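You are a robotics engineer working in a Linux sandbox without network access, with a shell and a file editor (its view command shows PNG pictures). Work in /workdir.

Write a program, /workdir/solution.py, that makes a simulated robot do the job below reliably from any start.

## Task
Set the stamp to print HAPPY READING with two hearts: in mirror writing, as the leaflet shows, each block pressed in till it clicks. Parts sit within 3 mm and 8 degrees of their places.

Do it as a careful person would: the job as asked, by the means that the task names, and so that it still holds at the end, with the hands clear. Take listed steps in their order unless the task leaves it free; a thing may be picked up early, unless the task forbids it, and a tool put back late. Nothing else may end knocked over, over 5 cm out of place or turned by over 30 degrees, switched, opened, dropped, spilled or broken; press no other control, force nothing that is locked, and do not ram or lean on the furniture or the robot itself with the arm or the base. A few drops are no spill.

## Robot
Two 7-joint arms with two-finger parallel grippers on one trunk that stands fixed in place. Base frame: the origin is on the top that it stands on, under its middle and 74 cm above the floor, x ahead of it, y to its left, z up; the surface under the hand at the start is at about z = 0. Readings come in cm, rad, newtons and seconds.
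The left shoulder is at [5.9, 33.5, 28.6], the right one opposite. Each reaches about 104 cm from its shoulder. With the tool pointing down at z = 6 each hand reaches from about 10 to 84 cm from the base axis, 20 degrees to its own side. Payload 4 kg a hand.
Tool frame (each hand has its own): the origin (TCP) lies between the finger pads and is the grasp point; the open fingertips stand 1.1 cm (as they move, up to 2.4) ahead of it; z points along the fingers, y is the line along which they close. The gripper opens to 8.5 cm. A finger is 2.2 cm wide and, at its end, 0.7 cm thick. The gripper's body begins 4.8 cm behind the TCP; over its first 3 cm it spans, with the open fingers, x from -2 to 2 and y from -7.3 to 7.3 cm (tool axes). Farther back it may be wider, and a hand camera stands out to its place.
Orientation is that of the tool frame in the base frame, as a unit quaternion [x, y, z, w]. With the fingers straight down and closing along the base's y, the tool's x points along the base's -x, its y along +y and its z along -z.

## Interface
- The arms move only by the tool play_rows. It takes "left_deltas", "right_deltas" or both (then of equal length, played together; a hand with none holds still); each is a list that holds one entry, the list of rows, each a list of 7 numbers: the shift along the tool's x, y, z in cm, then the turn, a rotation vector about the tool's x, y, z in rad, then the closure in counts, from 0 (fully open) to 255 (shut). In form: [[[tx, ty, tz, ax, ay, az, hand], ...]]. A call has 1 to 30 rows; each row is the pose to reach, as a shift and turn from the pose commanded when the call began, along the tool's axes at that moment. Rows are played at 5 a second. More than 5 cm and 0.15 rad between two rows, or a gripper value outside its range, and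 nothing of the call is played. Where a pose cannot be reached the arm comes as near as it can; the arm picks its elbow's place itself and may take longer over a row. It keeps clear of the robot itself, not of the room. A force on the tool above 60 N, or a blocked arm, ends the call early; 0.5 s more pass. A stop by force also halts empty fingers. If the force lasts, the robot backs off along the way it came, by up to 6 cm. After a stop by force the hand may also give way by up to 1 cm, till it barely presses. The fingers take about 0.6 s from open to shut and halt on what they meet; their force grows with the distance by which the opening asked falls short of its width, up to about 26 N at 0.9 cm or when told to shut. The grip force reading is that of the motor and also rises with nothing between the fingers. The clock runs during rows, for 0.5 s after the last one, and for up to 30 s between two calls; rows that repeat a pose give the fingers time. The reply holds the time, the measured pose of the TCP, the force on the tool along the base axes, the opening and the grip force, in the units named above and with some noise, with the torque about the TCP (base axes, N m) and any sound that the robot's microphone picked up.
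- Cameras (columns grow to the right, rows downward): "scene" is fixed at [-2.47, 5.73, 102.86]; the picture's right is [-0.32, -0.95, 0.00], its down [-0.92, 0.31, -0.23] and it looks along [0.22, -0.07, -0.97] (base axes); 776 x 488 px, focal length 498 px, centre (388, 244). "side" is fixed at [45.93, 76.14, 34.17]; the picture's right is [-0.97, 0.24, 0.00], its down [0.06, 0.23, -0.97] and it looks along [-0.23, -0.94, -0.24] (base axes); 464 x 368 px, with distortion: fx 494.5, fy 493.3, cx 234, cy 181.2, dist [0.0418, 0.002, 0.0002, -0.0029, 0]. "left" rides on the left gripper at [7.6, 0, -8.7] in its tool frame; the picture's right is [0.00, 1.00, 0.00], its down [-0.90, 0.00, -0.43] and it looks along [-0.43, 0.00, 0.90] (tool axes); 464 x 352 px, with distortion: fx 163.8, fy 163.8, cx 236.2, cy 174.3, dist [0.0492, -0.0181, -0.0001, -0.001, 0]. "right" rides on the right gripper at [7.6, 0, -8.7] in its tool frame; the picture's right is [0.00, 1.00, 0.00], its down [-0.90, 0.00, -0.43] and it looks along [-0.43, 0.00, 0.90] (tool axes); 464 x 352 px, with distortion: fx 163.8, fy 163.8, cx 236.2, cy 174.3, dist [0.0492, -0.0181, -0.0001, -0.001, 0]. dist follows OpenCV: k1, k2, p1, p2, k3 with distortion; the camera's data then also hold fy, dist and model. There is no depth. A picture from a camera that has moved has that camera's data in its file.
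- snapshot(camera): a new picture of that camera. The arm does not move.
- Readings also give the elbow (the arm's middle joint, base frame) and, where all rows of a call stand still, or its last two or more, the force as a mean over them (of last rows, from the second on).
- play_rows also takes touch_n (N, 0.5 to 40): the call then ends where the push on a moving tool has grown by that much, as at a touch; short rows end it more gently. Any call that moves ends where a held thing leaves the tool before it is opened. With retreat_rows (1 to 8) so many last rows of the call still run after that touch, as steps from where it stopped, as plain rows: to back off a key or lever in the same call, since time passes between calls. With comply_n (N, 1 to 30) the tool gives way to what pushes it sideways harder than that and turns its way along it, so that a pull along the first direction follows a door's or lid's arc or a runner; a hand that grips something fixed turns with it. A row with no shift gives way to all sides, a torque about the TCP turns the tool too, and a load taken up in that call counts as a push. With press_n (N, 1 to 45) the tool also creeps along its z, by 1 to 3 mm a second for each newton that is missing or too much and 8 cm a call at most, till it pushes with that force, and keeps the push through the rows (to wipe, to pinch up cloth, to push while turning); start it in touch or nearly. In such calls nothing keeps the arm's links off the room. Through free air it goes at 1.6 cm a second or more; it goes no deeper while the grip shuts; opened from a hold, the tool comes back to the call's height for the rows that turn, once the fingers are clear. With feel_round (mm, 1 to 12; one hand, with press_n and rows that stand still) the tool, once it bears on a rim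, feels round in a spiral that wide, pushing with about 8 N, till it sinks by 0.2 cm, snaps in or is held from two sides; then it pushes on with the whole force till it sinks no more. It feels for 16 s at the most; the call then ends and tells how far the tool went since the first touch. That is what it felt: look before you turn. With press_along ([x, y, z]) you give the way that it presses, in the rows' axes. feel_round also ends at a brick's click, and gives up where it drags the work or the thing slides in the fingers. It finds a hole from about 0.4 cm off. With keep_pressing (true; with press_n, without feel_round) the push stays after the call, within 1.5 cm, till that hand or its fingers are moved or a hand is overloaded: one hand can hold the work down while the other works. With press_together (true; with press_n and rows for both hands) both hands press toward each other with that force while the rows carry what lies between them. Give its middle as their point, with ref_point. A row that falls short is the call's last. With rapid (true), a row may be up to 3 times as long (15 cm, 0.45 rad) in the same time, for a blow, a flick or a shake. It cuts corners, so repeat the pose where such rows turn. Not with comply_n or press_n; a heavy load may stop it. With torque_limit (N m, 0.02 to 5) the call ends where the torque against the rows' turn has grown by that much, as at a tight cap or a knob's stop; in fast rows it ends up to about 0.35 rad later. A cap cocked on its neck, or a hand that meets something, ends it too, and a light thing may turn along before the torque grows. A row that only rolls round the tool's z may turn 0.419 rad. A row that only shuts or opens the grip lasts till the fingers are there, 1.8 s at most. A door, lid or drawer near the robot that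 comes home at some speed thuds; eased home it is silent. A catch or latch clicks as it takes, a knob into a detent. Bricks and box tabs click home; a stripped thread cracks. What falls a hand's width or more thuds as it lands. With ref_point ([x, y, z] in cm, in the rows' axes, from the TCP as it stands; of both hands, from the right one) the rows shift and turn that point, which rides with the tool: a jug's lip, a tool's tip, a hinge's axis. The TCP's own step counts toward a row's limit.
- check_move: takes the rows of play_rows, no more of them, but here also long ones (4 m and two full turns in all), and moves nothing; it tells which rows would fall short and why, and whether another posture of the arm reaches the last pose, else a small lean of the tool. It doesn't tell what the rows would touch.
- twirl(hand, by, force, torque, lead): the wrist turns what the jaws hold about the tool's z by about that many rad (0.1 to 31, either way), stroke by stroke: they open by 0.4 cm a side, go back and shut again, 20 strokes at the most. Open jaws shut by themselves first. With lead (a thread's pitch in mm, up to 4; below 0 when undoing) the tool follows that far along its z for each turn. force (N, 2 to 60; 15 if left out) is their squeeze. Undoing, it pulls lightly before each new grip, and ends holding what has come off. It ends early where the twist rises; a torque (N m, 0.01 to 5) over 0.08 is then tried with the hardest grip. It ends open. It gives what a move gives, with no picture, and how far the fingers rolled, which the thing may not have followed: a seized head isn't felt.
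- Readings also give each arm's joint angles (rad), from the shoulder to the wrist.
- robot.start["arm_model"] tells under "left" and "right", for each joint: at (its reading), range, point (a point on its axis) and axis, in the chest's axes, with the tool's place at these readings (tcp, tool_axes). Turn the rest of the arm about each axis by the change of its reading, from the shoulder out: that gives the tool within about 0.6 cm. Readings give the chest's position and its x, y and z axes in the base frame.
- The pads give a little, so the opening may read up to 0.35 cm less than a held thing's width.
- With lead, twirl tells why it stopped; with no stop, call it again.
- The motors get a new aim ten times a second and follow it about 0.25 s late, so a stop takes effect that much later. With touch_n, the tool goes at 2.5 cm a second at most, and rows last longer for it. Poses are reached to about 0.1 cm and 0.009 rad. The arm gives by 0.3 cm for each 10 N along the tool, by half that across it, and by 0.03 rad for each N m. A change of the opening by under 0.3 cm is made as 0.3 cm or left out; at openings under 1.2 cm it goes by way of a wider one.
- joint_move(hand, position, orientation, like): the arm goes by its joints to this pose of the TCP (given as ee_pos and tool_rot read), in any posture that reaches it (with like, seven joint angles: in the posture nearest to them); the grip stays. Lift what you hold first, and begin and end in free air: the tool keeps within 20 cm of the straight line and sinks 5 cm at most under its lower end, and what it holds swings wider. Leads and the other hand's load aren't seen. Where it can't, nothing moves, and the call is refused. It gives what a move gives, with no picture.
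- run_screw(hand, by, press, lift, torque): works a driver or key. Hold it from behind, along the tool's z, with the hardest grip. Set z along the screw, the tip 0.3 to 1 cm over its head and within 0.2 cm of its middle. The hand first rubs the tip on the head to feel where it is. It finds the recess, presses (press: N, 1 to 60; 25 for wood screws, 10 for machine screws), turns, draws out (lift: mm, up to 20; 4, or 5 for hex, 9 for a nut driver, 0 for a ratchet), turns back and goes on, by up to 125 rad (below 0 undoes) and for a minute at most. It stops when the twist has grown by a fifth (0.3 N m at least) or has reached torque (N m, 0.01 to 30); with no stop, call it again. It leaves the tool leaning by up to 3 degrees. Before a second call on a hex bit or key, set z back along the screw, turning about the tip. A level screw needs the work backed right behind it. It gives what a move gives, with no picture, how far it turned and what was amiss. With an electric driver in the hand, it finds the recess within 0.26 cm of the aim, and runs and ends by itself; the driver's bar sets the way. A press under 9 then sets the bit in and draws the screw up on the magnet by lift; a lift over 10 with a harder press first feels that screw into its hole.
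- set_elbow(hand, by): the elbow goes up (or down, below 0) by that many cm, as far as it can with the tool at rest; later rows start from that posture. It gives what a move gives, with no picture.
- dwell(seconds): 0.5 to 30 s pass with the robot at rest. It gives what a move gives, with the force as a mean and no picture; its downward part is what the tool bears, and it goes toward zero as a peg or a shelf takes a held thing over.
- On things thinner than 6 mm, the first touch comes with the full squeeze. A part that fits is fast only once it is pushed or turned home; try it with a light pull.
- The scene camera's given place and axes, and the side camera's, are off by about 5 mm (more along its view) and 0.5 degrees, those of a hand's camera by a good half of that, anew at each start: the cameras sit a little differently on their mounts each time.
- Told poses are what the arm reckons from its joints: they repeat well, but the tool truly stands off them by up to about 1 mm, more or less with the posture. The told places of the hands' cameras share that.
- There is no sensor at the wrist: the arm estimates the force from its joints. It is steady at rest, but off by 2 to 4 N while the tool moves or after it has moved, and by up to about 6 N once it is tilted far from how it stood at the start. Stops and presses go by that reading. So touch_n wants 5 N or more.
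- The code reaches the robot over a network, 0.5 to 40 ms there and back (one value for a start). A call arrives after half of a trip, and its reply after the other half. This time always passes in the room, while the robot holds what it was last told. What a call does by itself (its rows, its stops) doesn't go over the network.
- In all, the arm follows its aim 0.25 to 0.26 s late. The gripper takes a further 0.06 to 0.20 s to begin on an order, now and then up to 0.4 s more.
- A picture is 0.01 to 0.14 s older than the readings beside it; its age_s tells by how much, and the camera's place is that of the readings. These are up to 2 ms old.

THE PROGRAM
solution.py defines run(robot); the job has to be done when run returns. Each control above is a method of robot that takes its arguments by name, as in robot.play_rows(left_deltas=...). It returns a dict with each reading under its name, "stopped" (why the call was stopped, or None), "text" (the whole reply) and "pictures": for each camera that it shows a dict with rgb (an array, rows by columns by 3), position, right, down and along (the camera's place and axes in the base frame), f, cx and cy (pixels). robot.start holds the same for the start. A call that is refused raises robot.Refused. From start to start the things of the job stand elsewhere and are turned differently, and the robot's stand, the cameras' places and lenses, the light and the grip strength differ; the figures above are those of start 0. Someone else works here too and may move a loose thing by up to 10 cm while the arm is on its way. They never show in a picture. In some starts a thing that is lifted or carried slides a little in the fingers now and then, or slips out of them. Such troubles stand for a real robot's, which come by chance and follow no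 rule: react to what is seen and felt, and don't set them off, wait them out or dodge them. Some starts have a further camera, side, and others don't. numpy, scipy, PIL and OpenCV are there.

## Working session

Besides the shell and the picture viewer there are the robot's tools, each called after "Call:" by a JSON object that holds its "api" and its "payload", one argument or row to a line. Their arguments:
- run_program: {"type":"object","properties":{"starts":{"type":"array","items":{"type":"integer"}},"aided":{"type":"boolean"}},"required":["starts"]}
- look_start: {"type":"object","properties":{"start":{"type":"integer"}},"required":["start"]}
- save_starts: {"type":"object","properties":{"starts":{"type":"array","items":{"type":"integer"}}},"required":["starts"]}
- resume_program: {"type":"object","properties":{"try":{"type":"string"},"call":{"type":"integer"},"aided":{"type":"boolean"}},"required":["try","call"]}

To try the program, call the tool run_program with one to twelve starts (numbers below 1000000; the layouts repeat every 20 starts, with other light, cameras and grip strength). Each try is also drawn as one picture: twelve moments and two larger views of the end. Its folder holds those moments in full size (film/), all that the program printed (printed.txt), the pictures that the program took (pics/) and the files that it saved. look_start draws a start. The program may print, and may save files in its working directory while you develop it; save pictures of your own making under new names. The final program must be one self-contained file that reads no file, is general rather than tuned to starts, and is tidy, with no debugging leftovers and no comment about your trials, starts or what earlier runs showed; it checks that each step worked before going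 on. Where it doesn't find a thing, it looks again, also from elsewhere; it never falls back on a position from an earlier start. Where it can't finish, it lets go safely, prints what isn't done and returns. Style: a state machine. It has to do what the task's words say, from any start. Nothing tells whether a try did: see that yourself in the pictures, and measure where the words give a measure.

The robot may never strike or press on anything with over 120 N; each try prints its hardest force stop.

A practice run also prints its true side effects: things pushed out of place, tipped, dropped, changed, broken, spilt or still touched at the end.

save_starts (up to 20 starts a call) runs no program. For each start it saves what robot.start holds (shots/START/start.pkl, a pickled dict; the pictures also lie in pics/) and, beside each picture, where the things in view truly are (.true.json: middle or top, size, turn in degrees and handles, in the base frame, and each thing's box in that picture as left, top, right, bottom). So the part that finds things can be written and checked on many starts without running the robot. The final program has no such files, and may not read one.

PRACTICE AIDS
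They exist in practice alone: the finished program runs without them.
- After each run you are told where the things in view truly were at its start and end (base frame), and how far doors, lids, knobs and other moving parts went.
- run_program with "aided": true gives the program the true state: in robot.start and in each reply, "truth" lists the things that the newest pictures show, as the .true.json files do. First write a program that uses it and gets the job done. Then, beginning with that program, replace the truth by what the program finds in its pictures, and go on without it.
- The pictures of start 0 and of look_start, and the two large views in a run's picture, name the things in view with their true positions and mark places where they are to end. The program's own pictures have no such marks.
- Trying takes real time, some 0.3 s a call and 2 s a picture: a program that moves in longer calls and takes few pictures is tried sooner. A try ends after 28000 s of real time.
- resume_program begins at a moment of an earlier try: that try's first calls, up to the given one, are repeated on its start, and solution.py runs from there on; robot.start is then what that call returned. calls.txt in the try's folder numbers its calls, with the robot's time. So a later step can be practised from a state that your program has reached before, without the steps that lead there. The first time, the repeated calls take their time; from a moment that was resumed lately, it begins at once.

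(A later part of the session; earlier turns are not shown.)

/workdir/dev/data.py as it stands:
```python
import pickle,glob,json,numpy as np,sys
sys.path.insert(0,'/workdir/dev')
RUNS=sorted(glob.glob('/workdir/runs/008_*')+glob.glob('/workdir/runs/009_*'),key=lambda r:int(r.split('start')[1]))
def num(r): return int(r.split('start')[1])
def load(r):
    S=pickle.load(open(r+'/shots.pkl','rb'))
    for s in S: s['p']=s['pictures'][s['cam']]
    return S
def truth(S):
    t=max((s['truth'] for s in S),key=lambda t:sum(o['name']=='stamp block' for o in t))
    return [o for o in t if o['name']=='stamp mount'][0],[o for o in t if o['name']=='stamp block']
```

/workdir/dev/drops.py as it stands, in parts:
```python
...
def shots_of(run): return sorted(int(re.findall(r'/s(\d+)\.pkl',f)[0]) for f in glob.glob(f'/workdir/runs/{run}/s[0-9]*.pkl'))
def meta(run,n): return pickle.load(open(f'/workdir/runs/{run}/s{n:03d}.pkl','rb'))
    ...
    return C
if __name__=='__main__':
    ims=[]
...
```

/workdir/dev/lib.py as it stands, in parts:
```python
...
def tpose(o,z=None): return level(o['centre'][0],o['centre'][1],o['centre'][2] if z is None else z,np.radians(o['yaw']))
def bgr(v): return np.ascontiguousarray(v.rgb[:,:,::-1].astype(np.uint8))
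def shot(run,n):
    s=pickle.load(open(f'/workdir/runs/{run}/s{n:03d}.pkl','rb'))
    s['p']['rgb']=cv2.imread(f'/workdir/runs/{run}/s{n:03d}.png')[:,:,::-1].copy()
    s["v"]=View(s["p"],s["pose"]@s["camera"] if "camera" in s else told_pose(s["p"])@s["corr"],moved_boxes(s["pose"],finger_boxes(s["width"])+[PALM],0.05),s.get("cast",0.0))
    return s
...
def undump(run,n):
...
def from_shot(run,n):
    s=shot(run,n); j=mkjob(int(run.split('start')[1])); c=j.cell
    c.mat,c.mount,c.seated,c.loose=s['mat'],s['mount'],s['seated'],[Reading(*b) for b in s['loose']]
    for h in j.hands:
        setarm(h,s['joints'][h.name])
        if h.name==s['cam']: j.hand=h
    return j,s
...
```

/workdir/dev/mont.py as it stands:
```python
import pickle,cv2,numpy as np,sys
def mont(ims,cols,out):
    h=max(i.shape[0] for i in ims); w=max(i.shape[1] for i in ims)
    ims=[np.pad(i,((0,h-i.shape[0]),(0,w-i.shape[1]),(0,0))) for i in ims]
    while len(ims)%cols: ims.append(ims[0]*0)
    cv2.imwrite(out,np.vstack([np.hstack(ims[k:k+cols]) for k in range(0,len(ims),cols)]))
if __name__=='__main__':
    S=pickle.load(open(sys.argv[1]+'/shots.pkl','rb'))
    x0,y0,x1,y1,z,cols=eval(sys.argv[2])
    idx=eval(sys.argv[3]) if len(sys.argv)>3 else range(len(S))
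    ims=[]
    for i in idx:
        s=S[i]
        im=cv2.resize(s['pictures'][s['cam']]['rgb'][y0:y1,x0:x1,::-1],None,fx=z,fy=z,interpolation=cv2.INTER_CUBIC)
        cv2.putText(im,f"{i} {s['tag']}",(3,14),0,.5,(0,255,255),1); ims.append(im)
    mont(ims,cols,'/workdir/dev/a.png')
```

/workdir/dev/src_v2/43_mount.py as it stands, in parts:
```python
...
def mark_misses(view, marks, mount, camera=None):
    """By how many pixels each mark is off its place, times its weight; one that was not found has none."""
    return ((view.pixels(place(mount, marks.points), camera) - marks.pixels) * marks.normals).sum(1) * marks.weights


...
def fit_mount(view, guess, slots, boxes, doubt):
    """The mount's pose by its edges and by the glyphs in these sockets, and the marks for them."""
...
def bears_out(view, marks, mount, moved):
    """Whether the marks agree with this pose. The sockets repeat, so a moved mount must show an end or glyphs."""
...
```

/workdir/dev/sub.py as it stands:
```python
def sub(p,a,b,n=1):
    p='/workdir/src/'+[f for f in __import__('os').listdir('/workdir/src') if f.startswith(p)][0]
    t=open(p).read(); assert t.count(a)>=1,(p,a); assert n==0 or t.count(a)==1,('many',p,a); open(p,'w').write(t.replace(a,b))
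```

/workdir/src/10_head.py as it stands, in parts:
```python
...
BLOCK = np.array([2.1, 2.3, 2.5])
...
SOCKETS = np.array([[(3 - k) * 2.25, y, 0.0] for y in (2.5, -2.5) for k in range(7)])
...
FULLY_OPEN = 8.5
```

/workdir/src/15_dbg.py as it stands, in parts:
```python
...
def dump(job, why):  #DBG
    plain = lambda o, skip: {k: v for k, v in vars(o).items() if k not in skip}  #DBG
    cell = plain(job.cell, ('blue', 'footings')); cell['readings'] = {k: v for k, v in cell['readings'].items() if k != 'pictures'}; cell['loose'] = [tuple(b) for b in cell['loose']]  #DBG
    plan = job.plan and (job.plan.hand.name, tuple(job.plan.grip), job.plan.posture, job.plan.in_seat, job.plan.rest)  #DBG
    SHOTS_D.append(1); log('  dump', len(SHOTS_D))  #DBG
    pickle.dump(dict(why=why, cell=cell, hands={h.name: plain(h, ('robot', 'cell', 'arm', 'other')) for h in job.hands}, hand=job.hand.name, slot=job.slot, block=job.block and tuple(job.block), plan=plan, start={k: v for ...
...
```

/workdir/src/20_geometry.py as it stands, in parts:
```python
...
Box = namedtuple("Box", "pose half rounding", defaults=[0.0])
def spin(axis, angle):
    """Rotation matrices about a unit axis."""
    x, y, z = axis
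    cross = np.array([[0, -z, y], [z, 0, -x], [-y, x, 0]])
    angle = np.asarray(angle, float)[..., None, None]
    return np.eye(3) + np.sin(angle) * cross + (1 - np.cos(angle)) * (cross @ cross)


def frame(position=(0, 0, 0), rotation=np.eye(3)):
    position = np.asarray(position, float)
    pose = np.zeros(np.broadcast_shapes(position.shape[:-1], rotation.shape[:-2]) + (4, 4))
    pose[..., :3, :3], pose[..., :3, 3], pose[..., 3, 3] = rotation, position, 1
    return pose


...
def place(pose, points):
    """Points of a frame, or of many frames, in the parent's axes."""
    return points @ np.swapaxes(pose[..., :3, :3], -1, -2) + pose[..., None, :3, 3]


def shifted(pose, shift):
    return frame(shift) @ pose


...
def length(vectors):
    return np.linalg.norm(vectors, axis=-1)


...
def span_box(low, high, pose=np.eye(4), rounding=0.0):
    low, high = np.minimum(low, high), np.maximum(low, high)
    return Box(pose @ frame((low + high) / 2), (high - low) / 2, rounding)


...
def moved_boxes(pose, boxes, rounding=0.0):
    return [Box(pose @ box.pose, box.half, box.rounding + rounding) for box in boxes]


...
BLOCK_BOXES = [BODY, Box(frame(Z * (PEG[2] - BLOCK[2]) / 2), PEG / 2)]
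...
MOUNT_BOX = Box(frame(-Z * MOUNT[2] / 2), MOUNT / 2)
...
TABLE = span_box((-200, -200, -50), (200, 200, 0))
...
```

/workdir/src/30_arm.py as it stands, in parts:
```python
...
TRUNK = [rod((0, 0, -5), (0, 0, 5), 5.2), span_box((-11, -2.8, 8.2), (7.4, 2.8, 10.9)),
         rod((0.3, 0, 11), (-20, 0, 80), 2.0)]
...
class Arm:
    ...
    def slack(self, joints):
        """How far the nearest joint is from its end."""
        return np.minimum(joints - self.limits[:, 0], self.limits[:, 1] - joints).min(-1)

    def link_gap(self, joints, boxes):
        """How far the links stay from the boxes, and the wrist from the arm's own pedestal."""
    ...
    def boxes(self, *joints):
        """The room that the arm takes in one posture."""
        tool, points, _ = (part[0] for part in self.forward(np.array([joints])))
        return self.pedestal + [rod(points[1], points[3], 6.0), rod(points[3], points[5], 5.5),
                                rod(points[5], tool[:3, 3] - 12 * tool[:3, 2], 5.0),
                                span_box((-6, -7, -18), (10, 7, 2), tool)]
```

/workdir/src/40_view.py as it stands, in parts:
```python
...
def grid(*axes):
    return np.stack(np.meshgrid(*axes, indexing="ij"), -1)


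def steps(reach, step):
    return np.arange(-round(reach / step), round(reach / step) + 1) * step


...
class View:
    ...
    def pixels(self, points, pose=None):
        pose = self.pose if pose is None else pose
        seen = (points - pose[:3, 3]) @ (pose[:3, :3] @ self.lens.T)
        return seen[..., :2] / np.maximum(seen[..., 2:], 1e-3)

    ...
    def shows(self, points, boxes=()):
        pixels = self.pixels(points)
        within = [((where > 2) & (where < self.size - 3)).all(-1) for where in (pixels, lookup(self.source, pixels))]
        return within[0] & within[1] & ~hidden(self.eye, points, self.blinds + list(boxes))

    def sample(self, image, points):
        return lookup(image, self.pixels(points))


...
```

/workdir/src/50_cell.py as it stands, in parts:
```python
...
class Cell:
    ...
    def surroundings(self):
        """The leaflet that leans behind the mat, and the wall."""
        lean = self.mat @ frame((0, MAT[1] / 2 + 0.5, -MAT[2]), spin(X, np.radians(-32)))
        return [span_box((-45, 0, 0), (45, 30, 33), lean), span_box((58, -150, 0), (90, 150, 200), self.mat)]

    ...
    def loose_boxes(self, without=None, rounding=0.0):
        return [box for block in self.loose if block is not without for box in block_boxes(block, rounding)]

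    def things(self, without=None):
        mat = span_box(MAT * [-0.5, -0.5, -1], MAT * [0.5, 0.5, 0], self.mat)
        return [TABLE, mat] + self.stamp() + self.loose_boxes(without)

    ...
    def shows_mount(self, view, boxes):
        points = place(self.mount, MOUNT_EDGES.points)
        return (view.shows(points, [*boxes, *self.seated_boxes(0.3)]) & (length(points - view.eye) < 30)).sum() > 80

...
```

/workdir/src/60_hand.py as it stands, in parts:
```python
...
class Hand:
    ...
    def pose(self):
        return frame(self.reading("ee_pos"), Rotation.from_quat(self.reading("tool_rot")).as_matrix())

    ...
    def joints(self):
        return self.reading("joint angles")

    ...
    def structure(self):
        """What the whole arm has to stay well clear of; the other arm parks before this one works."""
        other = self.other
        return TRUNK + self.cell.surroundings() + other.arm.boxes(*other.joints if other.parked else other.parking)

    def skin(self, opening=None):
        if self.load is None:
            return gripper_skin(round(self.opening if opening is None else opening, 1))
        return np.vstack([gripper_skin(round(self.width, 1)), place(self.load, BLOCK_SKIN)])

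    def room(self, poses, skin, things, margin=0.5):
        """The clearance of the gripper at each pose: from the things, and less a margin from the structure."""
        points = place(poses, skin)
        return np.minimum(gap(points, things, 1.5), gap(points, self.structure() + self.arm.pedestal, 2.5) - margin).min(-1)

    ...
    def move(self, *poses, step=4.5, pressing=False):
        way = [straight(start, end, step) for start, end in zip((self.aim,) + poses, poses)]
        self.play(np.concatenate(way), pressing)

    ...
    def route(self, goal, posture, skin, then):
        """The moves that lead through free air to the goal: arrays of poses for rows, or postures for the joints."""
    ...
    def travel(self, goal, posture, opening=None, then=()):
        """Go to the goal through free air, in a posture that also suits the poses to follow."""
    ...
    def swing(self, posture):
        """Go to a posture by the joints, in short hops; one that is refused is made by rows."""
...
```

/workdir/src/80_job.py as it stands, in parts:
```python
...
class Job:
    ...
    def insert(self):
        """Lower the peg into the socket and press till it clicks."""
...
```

View /workdir/dev/a.png

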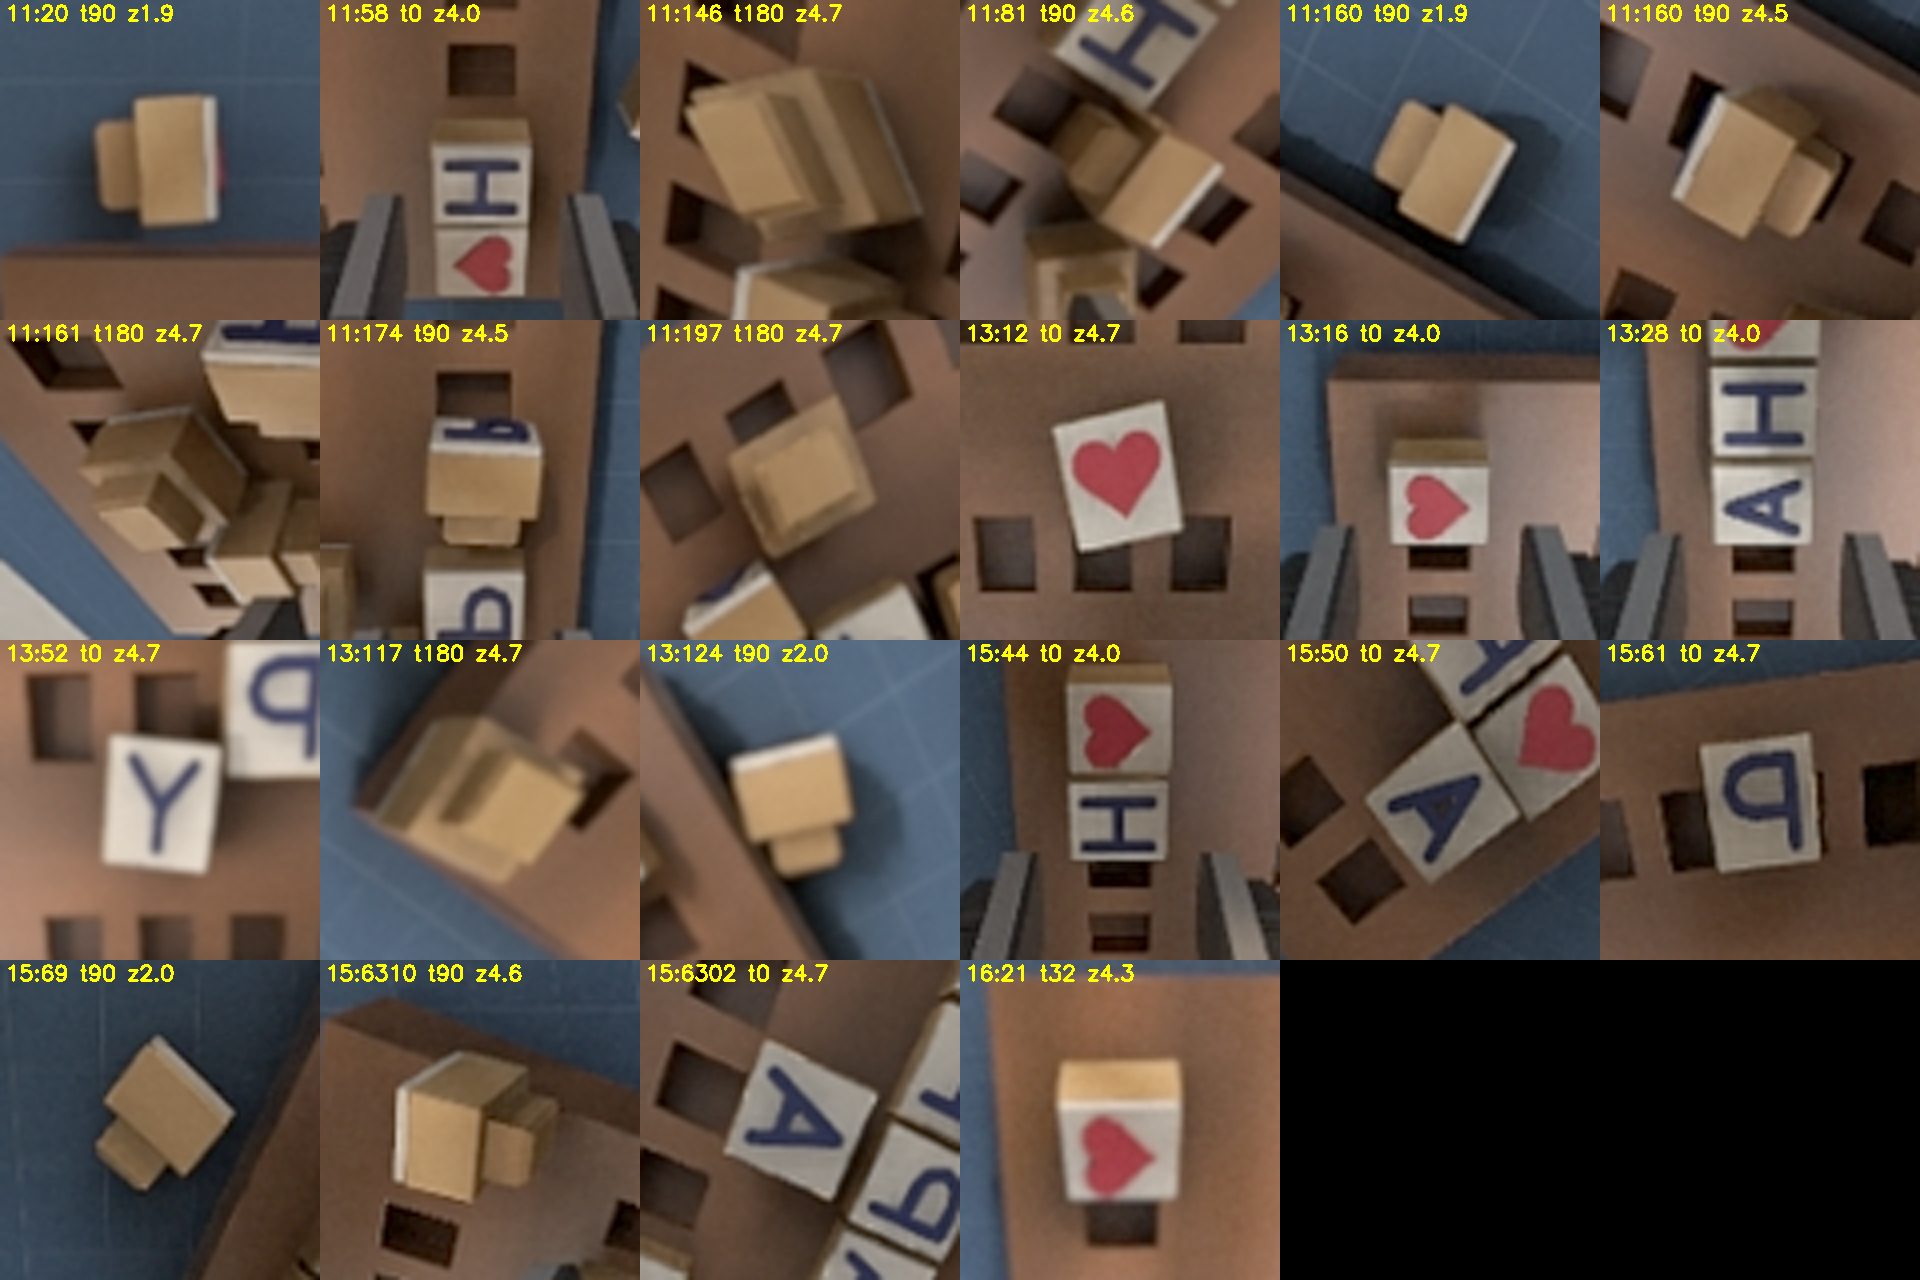

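```bash
cd /workdir && f(){ sed -n $2p runs/016_start$1/log.txt | grep -v "choose\|dump\|steer\|press z\|recover" | cut -c1-110; }; echo 13; f 13 794,850; echo 15; f 15 808,850; echo 11; f 11 870,912
```

```text
13
1132.5   CHAOS [-1.86  1.5   0.95 -0.02  0.21 -0.23]
1132.5 MISHAP chaos
1132.5 inspect left 9
1146.0   shot 163
1146.0 inspect left 9
1148.7   shot 164
1148.7 inspect left 9
1152.0   shot 165
1152.0 inspect left 9
1154.0   shot 166
1154.0 inspect left 9
1155.8   shot 167
1155.8 inspect left 9
1158.1   shot 168
1158.1 inspect left 9
1160.5   shot 169
1160.5 inspect left 9
1163.3   shot 170
1165.9   shot 171
1165.9 inspect left 9
1168.5   shot 172
1168.5 inspect left 9
1171.1   shot 173
1171.1 inspect left 9
1174.9   shot 174
1174.9 inspect left 9
1177.6   shot 175
1180.3   shot 176
1180.3 inspect left 9
1182.9   shot 177
1182.9 inspect left 9
1185.5   shot 178
1185.5 inspect left 9
1189.3   shot 179
1193.4   shot 180
1196.6   shot 181
1196.6 inspect left 9
1201.4   shot 182
15
1160.2   CHAOS [ 0.    0.    2.17 -0.44  0.45 -0.  ]
1160.2 MISHAP chaos
1160.2 inspect right 9
1162.5   shot 180
1162.5 inspect right 9
1174.8   shot 181
1174.8 inspect left 9
1177.4   shot 182
1177.4 inspect left 9
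1179.6   shot 183
1179.6 inspect left 9
1183.0   shot 184
1183.0 inspect left 9
1186.5   shot 185
1186.5 inspect left 9
1189.4   shot 186
1189.4 inspect left 9
1193.6   shot 187
1193.6 inspect left 9
1196.0   shot 188
1196.0 inspect left 9
1198.5   shot 189
1198.5 inspect left 9
1201.7   shot 190
1201.7 inspect left 9
1204.2   shot 191
1204.2 inspect left 9
1206.6   shot 192
11
1482.3 search right 4
1495.6   shot 199
1495.6   search [10.  42.5  1.8] 9 IE*YRIDNG
1495.6 search right 4
1516.4   shot 200
1516.4   search [ 1.  30.5  1.8] 9 IE*YRIDNG
1516.4 search left 4
1521.6   shot 201
1521.6   search [ 4.  39.5  1.8] 10 IE*YRIDNG?
1521.6 inspect left 4
1529.9   shot 202
1529.9 search left 4
1569.5   shot 203
1569.5   search [1.  6.5 1.8] 9 IE*YRIDNG
1569.5 search left 4
1577.9   shot 204
1577.9   search [ 7.  -5.5  1.8] 9 IE*YRIDNG
1577.9 search left 4
1577.9 MISHAP the left hand has no free way
1590.7 search left 4
1593.7   shot 205
1593.7   search [-2.  -5.5  1.8] 9 IE*YRIDNG
1593.7 search left 4
1593.7 MISHAP the left hand has no free way
1598.6 search left 4
1598.6 MISHAP the left hand has no free way
```

```bash
cd /workdir && cat > /tmp/a.py <<'E'
exec(open('/workdir/dev/drops.py').read().split("if __name__")[0])
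ims=[]
for run,ns in (('016_start13',(163,164,165,166,167,168)),('016_start15',(182,183,184,185,186,187))):
    for n in ns:
        s=shot(run,n); v=s['v']; im=bgr(v)
        for b in meta(run,n+1)['loose']:
            p=v.pixels(b[2][None,:3,3])[0]
            if np.abs(p).max()<2000: cv2.circle(im,tuple(p.astype(int)),14,(0,255,0) if b[1] else (0,0,255),1)
        cv2.putText(im,f'{run[9:]}:{n}',(5,20),0,0.7,(0,255,255),2); ims.append(im)
        print(run,n,[(b[1],b[2][:3,3].round(1).tolist()) for b in meta(run,n+1)['loose'] if not b[1] or b[2][2,3]>3])
mont(ims,4,'dev/a.png')
E
python3 /tmp/a.py; sed -n 912,944p runs/016_start11/log.txt | grep -c MISHAP; ls runs/016_start11/d*.pkl | tail -3
```

```text
016_start13 163 [(None, [5.9, 78.2, 1.3]), (None, [5.8, 72.0, 1.3]), (None, [5.9, 56.1, 1.3]), (None, [-4.8, 57.1, 1.3]), (None, [1.0, 56.3, 1.3]), (None, [38.6, 53.6, 1.3]), (None, [34.2, 69.4, 1.3]), (None, [36.6, 75.2, 1.3]), (None, [17.0, 67.5, 1.3])]
016_start13 164 [(None, [5.9, 78.2, 1.3]), (None, [5.8, 72.0, 1.3]), (None, [5.9, 56.1, 1.3]), (None, [-4.8, 57.1, 1.3]), (None, [1.0, 56.3, 1.3]), (None, [34.2, 69.4, 1.3]), (None, [36.6, 75.2, 1.3]), (None, [17.0, 67.5, 1.3])]
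016_start13 165 [(None, [5.9, 78.2, 1.3]), (None, [5.8, 72.0, 1.3]), (None, [-4.8, 57.1, 1.3]), (None, [1.0, 56.3, 1.3]), (None, [34.2, 69.4, 1.3]), (None, [36.6, 75.2, 1.3]), (None, [17.0, 67.5, 1.3]), (None, [1.9, 53.9, 1.3])]
016_start13 166 [(None, [5.9, 78.2, 1.3]), (None, [5.8, 72.0, 1.3]), (None, [-4.8, 57.1, 1.3]), (None, [34.2, 69.4, 1.3]), (None, [36.6, 75.2, 1.3]), (None, [17.0, 67.5, 1.3]), (None, [5.5, 68.1, 1.3]), (None, [4.4, 54.7, 1.3])]
016_start13 167 [(None, [5.9, 78.2, 1.3]), (None, [5.8, 72.0, 1.3]), (None, [-4.8, 57.1, 1.3]), (None, [34.2, 69.4, 1.3]), (None, [36.6, 75.2, 1.3]), (None, [17.0, 67.5, 1.3]), (None, [6.9, 67.7, 1.3])]
016_start13 168 [(None, [5.9, 78.2, 1.3]), (None, [5.8, 72.0, 1.3]), (None, [34.2, 69.4, 1.3]), (None, [36.6, 75.2, 1.3]), (None, [17.0, 67.5, 1.3]), (None, [6.9, 67.7, 1.3]), (None, [10.0, 77.2, 1.3]), (None, [-0.1, 54.4, 1.3]), (None, [7.0, 54.2, 1.3]), (None, [-6.4, 54.2, 1.3])]
016_start15 182 [(None, [11.5, 85.4, 1.3]), (None, [42.3, 81.6, 1.3]), (None, [5.0, 64.7, 1.3]), (None, [22.0, 77.8, 1.3]), (None, [19.5, 64.6, 1.3])]
016_start15 183 [(None, [11.5, 85.4, 1.3]), (None, [42.3, 81.6, 1.3]), (None, [5.0, 64.7, 1.3]), (None, [22.0, 77.8, 1.3])]
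016_start15 184 [(None, [11.5, 85.4, 1.3]), (None, [42.3, 81.6, 1.3]), (None, [22.0, 77.8, 1.3])]
016_start15 185 [(None, [11.5, 85.4, 1.3]), (None, [42.3, 81.6, 1.3]), (None, [8.4, 67.6, 1.3]), (None, [36.8, 65.9, 1.3]), (None, [34.6, 76.9, 1.3]), (None, [31.4, 71.3, 1.3])]
016_start15 186 [(None, [11.5, 85.4, 1.3]), (None, [42.3, 81.6, 1.3]), (None, [8.4, 67.6, 1.3]), (None, [34.6, 76.9, 1.3]), (None, [31.4, 71.3, 1.3])]
016_start15 187 [(None, [11.5, 85.4, 1.3]), (None, [42.3, 81.6, 1.3]), (None, [34.6, 76.9, 1.3]), (None, [31.4, 71.3, 1.3]), (None, [4.1, 64.6, 1.3]), (None, [19.0, 77.9, 1.3]), (None, [17.3, 64.6, 1.3])]
6
runs/016_start11/d28.pkl
runs/016_start11/d29.pkl
runs/016_start11/d30.pkl
```

View /workdir/dev/a.png

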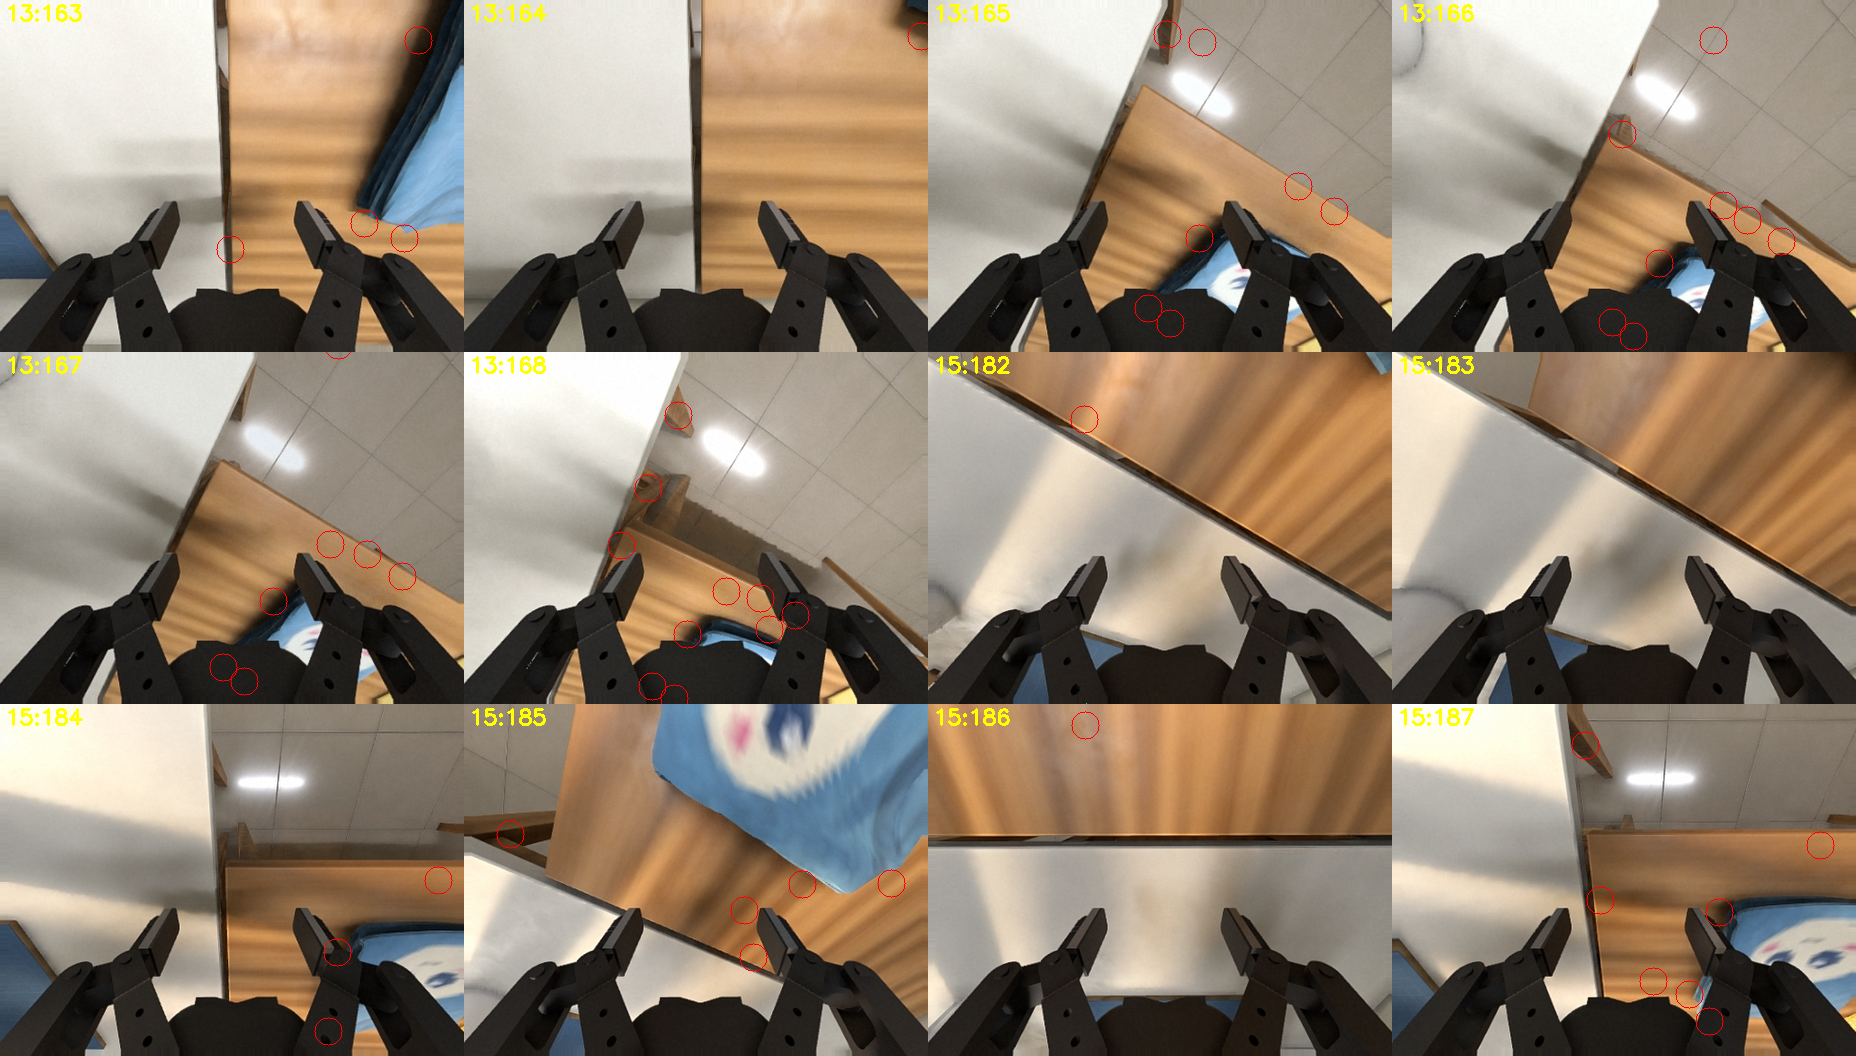

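```bash
cd /workdir && cat > /tmp/a.py <<'E'
exec(open('/workdir/dev/drops.py').read().split("if __name__")[0])
runs=sorted(os.path.basename(r) for r in glob.glob('/workdir/runs/01[2-6]_*'))
ALL={}
for run in runs:
  for cam in ('left','right'):
    S={k:[] for k in ('wood','mount','wall','hole','mat','table')}
    for n in shots_of(run)[:200:2]:
        m=meta(run,n)
        if m['cam']!=cam or m['mount'] is None or not m['truth'] or 'cast' not in m: continue
        s=shot(run,n); v=s['v']; M=s['mount']
        T=[t for t in s['truth'] if t['name']=='stamp block']; mt=[t for t in s['truth'] if 'mount' in t['name']]
        if not mt or length(np.array(mt[0]['centre'][:2])-M[:2,3])>0.5: continue
        bx=[Box(frame(t['centre']),np.zeros(3)+0.8,0.9) for t in T]; mb=moved_boxes(M,[MOUNT_BOX],-0.05); im=cv2.blur(v.log,(2,2))
        def add(k,P,boxes):
            P=P[v.shows(P,boxes)&(length(P-v.eye)<25)]
            if len(P): S[k].append(v.sample(im,P))
        add('mount',place(M,grid(steps(8,1),np.array([-4.4,0,4.4]),[0]).reshape(-1,3)),bx)
        add('hole',place(M,SOCKETS),bx)
        add('wall',place(M,np.array([[x,y,-1.3] for x in range(-8,9,2) for y in (-5.25,5.25)])),bx+mb)
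        P=place(s['mat'],grid(steps(34,3),steps(14,3),[0]).reshape(-1,3)); add('mat',P,bx+moved_boxes(M,[MOUNT_BOX],0.5))
        P=place(s['mat'],grid(steps(20,3),np.array([-18.,-20]),[-.8]).reshape(-1,3)); add('table',P,bx+TRUNK+moved_boxes(M,[MOUNT_BOX],0.5))
        for i,t in enumerate(T):
            o=bx[:i]+bx[i+1:]+mb
            if t.get('tilt',0)==0:
                B=tpose(t); N=np.array([X,-X,Y,-Y]); P=place(B,N*BLOCK/2+0.2*Z); f=((v.eye-P)*(N@B[:3,:3].T)).sum(1)/length(v.eye-P)>0.5
                if f.any(): add('wood',P[f],o)
            elif t['tilt']==180: add('wood',np.array([t['centre']]),o)
    out=''
    for k,x in S.items():
        if x:
            x=np.vstack(x); rg,gb=x[:,0]-x[:,1],x[:,1]-x[:,2]; ALL.setdefault(k,[]).append(np.c_[rg,gb,x[:,1]]); out+=f' {k} {np.median(rg):5.2f} {np.median(gb):5.2f}|'
    if out: print(run,cam[0],out)
pickle.dump(ALL,open('/tmp/colours.pkl','wb'))
im=np.zeros((700,900,3),np.uint8)
for k,c in zip(('mat','table','hole','wall','mount','wood'),((255,0,0),(200,200,200),(90,0,90),(0,0,140),(0,0,255),(0,255,255))):
    x=np.vstack(ALL[k]); x=x[np.random.permutation(len(x))[:4000]]
    for a,b,_ in x: cv2.circle(im,(int(350+600*a),int(450-600*b)),1,c,-1)
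for t in np.arange(-.4,.81,.2): cv2.line(im,(int(350+600*t),0),(int(350+600*t),700),(60,60,60)); cv2.line(im,(0,int(450-600*t)),(900,int(450-600*t)),(60,60,60))
cv2.imwrite('/workdir/dev/a.png',im)
E
python3 /tmp/a.py
```

```text
014_start1 l  wood  0.28  0.34| mount  0.36  0.28| wall  0.29  0.21| hole  0.36  0.28| mat -0.26 -0.24| table  0.05  0.04|
014_start1 r  wood  0.32  0.38| mount  0.35  0.28| wall  0.31  0.18| hole  0.32  0.22| mat -0.25 -0.23| table  0.05  0.06|
014_start2 l  wood  0.35  0.51| mount  0.40  0.31| wall  0.56  0.59| hole  0.34  0.21| mat -0.21 -0.20| table  0.04  0.03|
014_start2 r  wood  0.30  0.37| mount  0.39  0.32| wall  0.43  0.37| hole  0.41  0.33| mat -0.21 -0.19| table  0.10  0.10|
014_start3 l  wood  0.30  0.41| mount  0.33  0.24| wall  0.36  0.20| hole  0.32  0.20| mat -0.25 -0.23| table  0.05  0.07|
014_start3 r  wood  0.29  0.40| mount  0.33  0.24| wall  0.34  0.18| hole  0.33  0.23| mat -0.26 -0.24| table  0.05  0.06|
014_start4 l  wood  0.32  0.43| mount  0.38  0.29| wall  0.41  0.35| hole  0.46  0.30| mat -0.24 -0.23| table  0.06  0.05|
014_start4 r  wood  0.26  0.38| mount  0.36  0.29| wall  0.41  0.39| hole  0.37  0.29| mat -0.26 -0.24| table  0.03  0.05|
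014_start5 l  wood  0.29  0.37| mount  0.34  0.25| wall  0.35  0.27| hole  0.32  0.21| mat -0.25 -0.23| table  0.06  0.07|
014_start5 r  wood  0.30  0.39| mount  0.34  0.24| wall  0.15  0.02| hole  0.32  0.21| mat -0.25 -0.23| table  0.07  0.07|
014_start6 l  wood  0.29  0.44| mount  0.37  0.31| wall  0.32  0.26| hole  0.37  0.25| mat -0.26 -0.24|
014_start6 r  wood  0.28  0.40| mount  0.37  0.30| wall  0.33  0.19| hole  0.37  0.21| mat -0.26 -0.24| table  0.04  0.05|
015_start1 l  wood  0.29  0.40| mount  0.35  0.25| wall  0.34  0.23| hole  0.32  0.20| mat -0.24 -0.23| table  0.05  0.05|
015_start1 r  wood  0.30  0.40| mount  0.36  0.28| wall  0.25  0.11| hole  0.32  0.21| mat -0.25 -0.23| table  0.05  0.06|
015_start2 l  wood  0.36  0.50| mount  0.38  0.31| wall  0.36  0.27| hole  0.40  0.25| mat -0.22 -0.21| table  0.09  0.08|
015_start2 r  wood  0.38  0.53| mount  0.37  0.29| wall  0.40  0.32| hole  0.32  0.20| mat -0.21 -0.19| table  0.11  0.11|
015_start4 l  wood  0.35  0.50| mount  0.37  0.28| wall  0.45  0.39| hole  0.46  0.28| mat -0.24 -0.23| table  0.05  0.05|
015_start4 r  wood  0.28  0.41| mount  0.35  0.28| wall  0.42  0.40| hole  0.37  0.29| mat -0.26 -0.24| table  0.04  0.07|
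015_start5 l  wood  0.30  0.41| mount  0.34  0.26| wall  0.37  0.28| hole  0.38  0.23| mat -0.25 -0.23| table  0.06  0.07|
015_start5 r  wood  0.32  0.43| mount  0.32  0.20| wall  0.40  0.28| hole  0.35  0.21| mat -0.25 -0.23| table  0.08  0.08|
015_start6 l  wood  0.29  0.43| mount  0.36  0.31| wall  0.34  0.23| hole  0.35  0.23| mat -0.25 -0.23| table  0.04  0.05|
015_start6 r  wood  0.27  0.37| mount  0.37  0.31| wall  0.33  0.18| hole  0.37  0.25| mat -0.26 -0.24| table  0.04  0.05|
016_start11 l  wood  0.30  0.42| mount  0.38  0.31| wall  0.35  0.21| hole  0.41  0.28| mat -0.24 -0.22| table  0.05  0.07|
016_start11 r  wood  0.32  0.45| mount  0.37  0.30| wall  0.35  0.19| hole  0.36  0.27| mat -0.24 -0.23| table  0.06  0.07|
016_start13 l  wood  0.28  0.38| mount  0.34  0.24| wall  0.24  0.13| hole  0.35  0.23| mat -0.25 -0.22| table  0.05  0.06|
016_start13 r  wood  0.29  0.40| mount  0.35  0.25| wall  0.19  0.07| hole  0.35  0.24| mat -0.25 -0.24| table  0.05  0.06|
016_start15 l  wood  0.35  0.49| mount  0.35  0.27| wall  0.38  0.25| hole  0.36  0.22| mat -0.25 -0.22| table  0.06  0.07|
016_start15 r  wood  0.33  0.47| mount  0.36  0.28| wall  0.38  0.23| hole  0.40  0.26| mat -0.25 -0.23| table  0.07  0.09|
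016_start16 l  wood  0.29  0.40| mount  0.35  0.27| wall  0.30  0.16| hole  0.39  0.30| mat -0.25 -0.23| table  0.04  0.05|
016_start16 r  wood  0.27  0.39| mount  0.34  0.25| wall  0.33  0.17| hole  0.32  0.22| mat -0.25 -0.24| table  0.05  0.06|
```

View /workdir/dev/a.png

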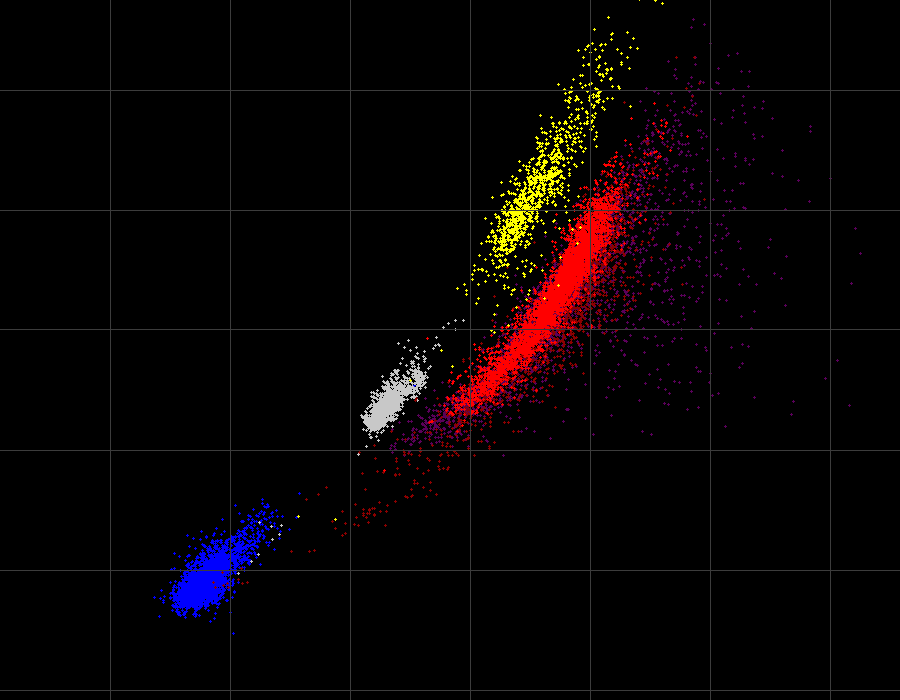

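```bash
cd /workdir && sed -n 900,944p runs/016_start11/log.txt | grep -v "choose\|recover" | cut -c1-120 | head -24; cat > /tmp/a.py <<'E'
exec(open('/workdir/dev/lib.py').read())
for n in (22,23,30):
    j=undump('016_start11',n)
    for h in j.hands:
        print(h.name,h.parked,h.pose[:3,3],h.joints,'gap',h.arm.link_gap(h.joints[None],h.structure()+[TABLE]),'room',h.room(h.pose[None],h.skin(),j.cell.things(),0.2),'slack',h.arm.slack(h.joints), h.pose[:3,2])
h=j.hands[0]
t=time.time()
try: h.route(h.arm.pose(h.parking),h.parking,h.skin(),()); print('ok')
except NoWay as e: print(e)
print(time.time()-t)
E
python3 /tmp/a.py
```

```text
1593.7   shot 205
1593.7   search [-2.  -5.5  1.8] 9 IE*YRIDNG
1593.7 search left 4
1593.7 MISHAP the left hand has no free way
1593.7   dump 23
1598.6 search left 4
1598.6 MISHAP the left hand has no free way
1598.6   dump 24
1598.6 search left 4
1604.1   shot 206
1604.1   search [ 13.  -26.5   1.8] 9 IE*YRIDNG
1604.1 search left 4
1604.1 MISHAP the left hand has no free way
1604.1   dump 25
1608.1 search left 4
1608.1 MISHAP the left hand has no free way
1608.1   dump 26
1608.1 search left 4
1608.1 MISHAP the left hand has no free way
1608.1   dump 27
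1608.1 search left 4
1608.1 MISHAP the left hand has no free way
1608.1   dump 28
1608.1 search left 4
search: the left hand has no free way
left False [ -5.98 -13.01   6.92] [ 2.416  1.293  0.949  1.014 -0.323  1.688 -2.194] gap [6.] room [1.5] slack 0.35404000000000013 [ 0.613  0.355 -0.706]
right True [ 41.02 -40.08  72.23] [-0.005 -0.503  0.047  1.51   0.188  0.902  1.211] gap [8.] room [1.5] slack 1.0207300000000001 [ 0.929 -0.182 -0.323]
search: the left hand has no free way
left False [-17.03  -5.49   6.95] [ 2.859  1.197  0.918  1.307 -0.209  1.414 -2.073] gap [8.] room [1.5] slack 0.19533000000000023 [ 0.709  0.003 -0.705]
right True [ 41.03 -40.08  72.23] [-0.005 -0.503  0.047  1.51   0.188  0.902  1.211] gap [8.] room [1.5] slack 1.0207300000000001 [ 0.929 -0.182 -0.323]
search: the left hand has no free way
left False [ -2.47 -26.49   7.39] [ 2.349  1.312  0.937  0.895 -0.154  1.408 -1.824] gap [4.] room [1.5] slack 0.6340400000000002 [ 0.707  0.002 -0.707]
right True [ 41.02 -40.08  72.23] [-0.005 -0.503  0.047  1.51   0.188  0.902  1.211] gap [8.] room [1.5] slack 1.0207300000000001 [ 0.929 -0.182 -0.323]
the left hand has no free way
2.112169027328491
```

```bash
cd /workdir && cat > /tmp/e.py <<'E'
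import sys; sys.path.insert(0,'/workdir/dev')
from sub import sub
sub('30','''HOUSINGS = [''','''BEHIND_TRUNK = span_box((-80, -0.5, -30), (-2, 0.5, 90), frame((0.3, 0, 11), spin(Y, -0.286)))     # no arm reaches round there
HOUSINGS = [''')
sub('60','''        other = self.other
        return TRUNK + self.cell.surroundings() + other.arm.boxes(*other.joints if other.parked else other.parking)
''','''        other = self.other.arm.boxes(*self.other.joints if self.other.parked else self.other.parking)
        return TRUNK + [BEHIND_TRUNK] + self.cell.surroundings() + other
''')
sub('60','''        if not self.parked:
            posture = np.append(self.parking[:6], np.clip(self.joints[6], -1.5, 1.5))
            self.travel(self.arm.pose(posture), posture)
''','''        if self.parked:
            return
        posture = np.append(self.parking[:6], np.clip(self.joints[6], -1.5, 1.5))
        try:
            self.travel(self.arm.pose(posture), posture)
        except NoWay:
            self.move(shifted(self.aim, 12 * Z), pressing=True)
            self.swing(posture)
''')
sub('60','''        cost[self.room(poses, self.skin(FULLY_OPEN), self.cell.things()) < 1.0] = np.inf
''','''        cost[(self.room(poses, self.skin(FULLY_OPEN), self.cell.things()) < 1.0) | (poses[:, 0, 3] < -8)] = np.inf
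''')
E
python3 /tmp/e.py
cat > dev/t_lost.py <<'E'
exec(open('/workdir/dev/drops.py').read().split("if __name__")[0])
log=lambda *a:None
from multiprocessing import Pool
def one(a):
    run,n=a; m=meta(run,n)
    if m['mount'] is None or not m['truth'] or 'cast' not in m or n<7: return
    mt=[t for t in m['truth'] if 'mount' in t['name']]
    if not mt or abs(mt[0]['centre'][2]-2.1)>0.15: return
    off=length(np.array(mt[0]['centre'][:2])-m['mount'][:2,3])
    j,s=from_shot(run,n); c=j.cell; v=s['v']; v.blinds+=c.footings
    held=[] if s['load'] is None else moved_boxes(s['pose']@s['load'],BLOCK_BOXES,0.3)
    if not c.shows_mount(v,held): return
    mount,marks=fit_mount(v,c.mount,c.seated,[*held,*c.loose_boxes()],1.0)
    ag=(marks.weights>0)&(np.abs(mark_misses(v,marks,mount))<0.7)
    x,_,z=marks.points.T; parts=[round(ag[p].mean(),2) if p.sum()>10 else None for p in (x>9.19,x<-9.19,z>0)]
    P=place(c.mount,marks.points); d=length(P-v.eye)
    return run,n,off,bears_out(v,marks,mount,False),ag.sum(),len(ag),parts,np.median(d),np.median((v.eye-P)[:,2]/d),length(np.array(mt[0]['centre'][:2])-mount[:2,3])
runs=sorted(os.path.basename(r) for r in glob.glob('/workdir/runs/01[5-6]_*'))
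with Pool(2) as p: R=[r for r in p.map(one,[(run,n) for run in runs for n in shots_of(run) if n<210]) if r]
pickle.dump(R,open('/tmp/lost.pkl','wb')); print(len(R))
for r in R:
    if not r[3] or r[2]>0.5: print(r[0],r[1],'off %.2f'%r[2],r[3],r[4],r[5],[None if x is None else float(x) for x in r[6]],'d %.0f up %.2f err %.2f'%r[7:])
E
time python3 dev/t_lost.py
```

```text
680
015_start2 56 off 0.16 False 173 193 [0.06, 1.0, None] d 28 up 0.41 err 0.21
015_start2 69 off 0.08 False 181 195 [0.31, 1.0, None] d 25 up 0.45 err 0.13
015_start6 36 off 0.24 False 180 216 [0.0, 1.0, None] d 32 up 0.34 err 0.43
016_start11 97 off 0.05 False 179 217 [1.0, 0.28, None] d 23 up 0.46 err 0.06
016_start11 100 off 0.03 False 181 228 [1.0, 0.28, None] d 25 up 0.42 err 0.06
016_start11 108 off 0.11 False 211 264 [1.0, 0.16, None] d 29 up 0.62 err 0.09
016_start11 110 off 0.04 False 256 276 [0.06, 1.0, None] d 26 up 0.66 err 0.06
016_start13 54 off 0.01 False 209 241 [0.0, 1.0, None] d 26 up 0.68 err 0.05
016_start13 61 off 0.08 False 192 252 [1.0, 0.08, 1.0] d 29 up 0.62 err 0.14
016_start13 138 off 0.14 False 91 171 [1.0, 0.0, None] d 29 up 0.17 err 0.46
016_start15 18 off 0.09 False 202 235 [1.0, 0.16, None] d 24 up 0.46 err 0.06
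016_start15 23 off 0.06 False 197 211 [0.07, None, None] d 18 up 0.25 err 0.07
016_start15 33 off 0.04 False 153 190 [None, 0.08, None] d 22 up 0.19 err 0.37
016_start15 77 off 0.06 False 148 175 [1.0, 0.04, None] d 22 up 0.36 err 0.16
016_start15 132 off 0.04 False 218 236 [1.0, 0.28, 1.0] d 26 up 0.65 err 0.04
016_start16 19 off 0.26 False 165 197 [1.0, 0.09, None] d 31 up 0.46 err 0.36
016_start16 24 off 0.07 False 173 206 [1.0, 0.08, None] d 31 up 0.46 err 0.14
016_start16 63 off 0.08 False 248 294 [1.0, 0.16, None] d 28 up 0.62 err 0.08
real	0m49.365s
user	1m22.042s
sys	0m6.772s
```

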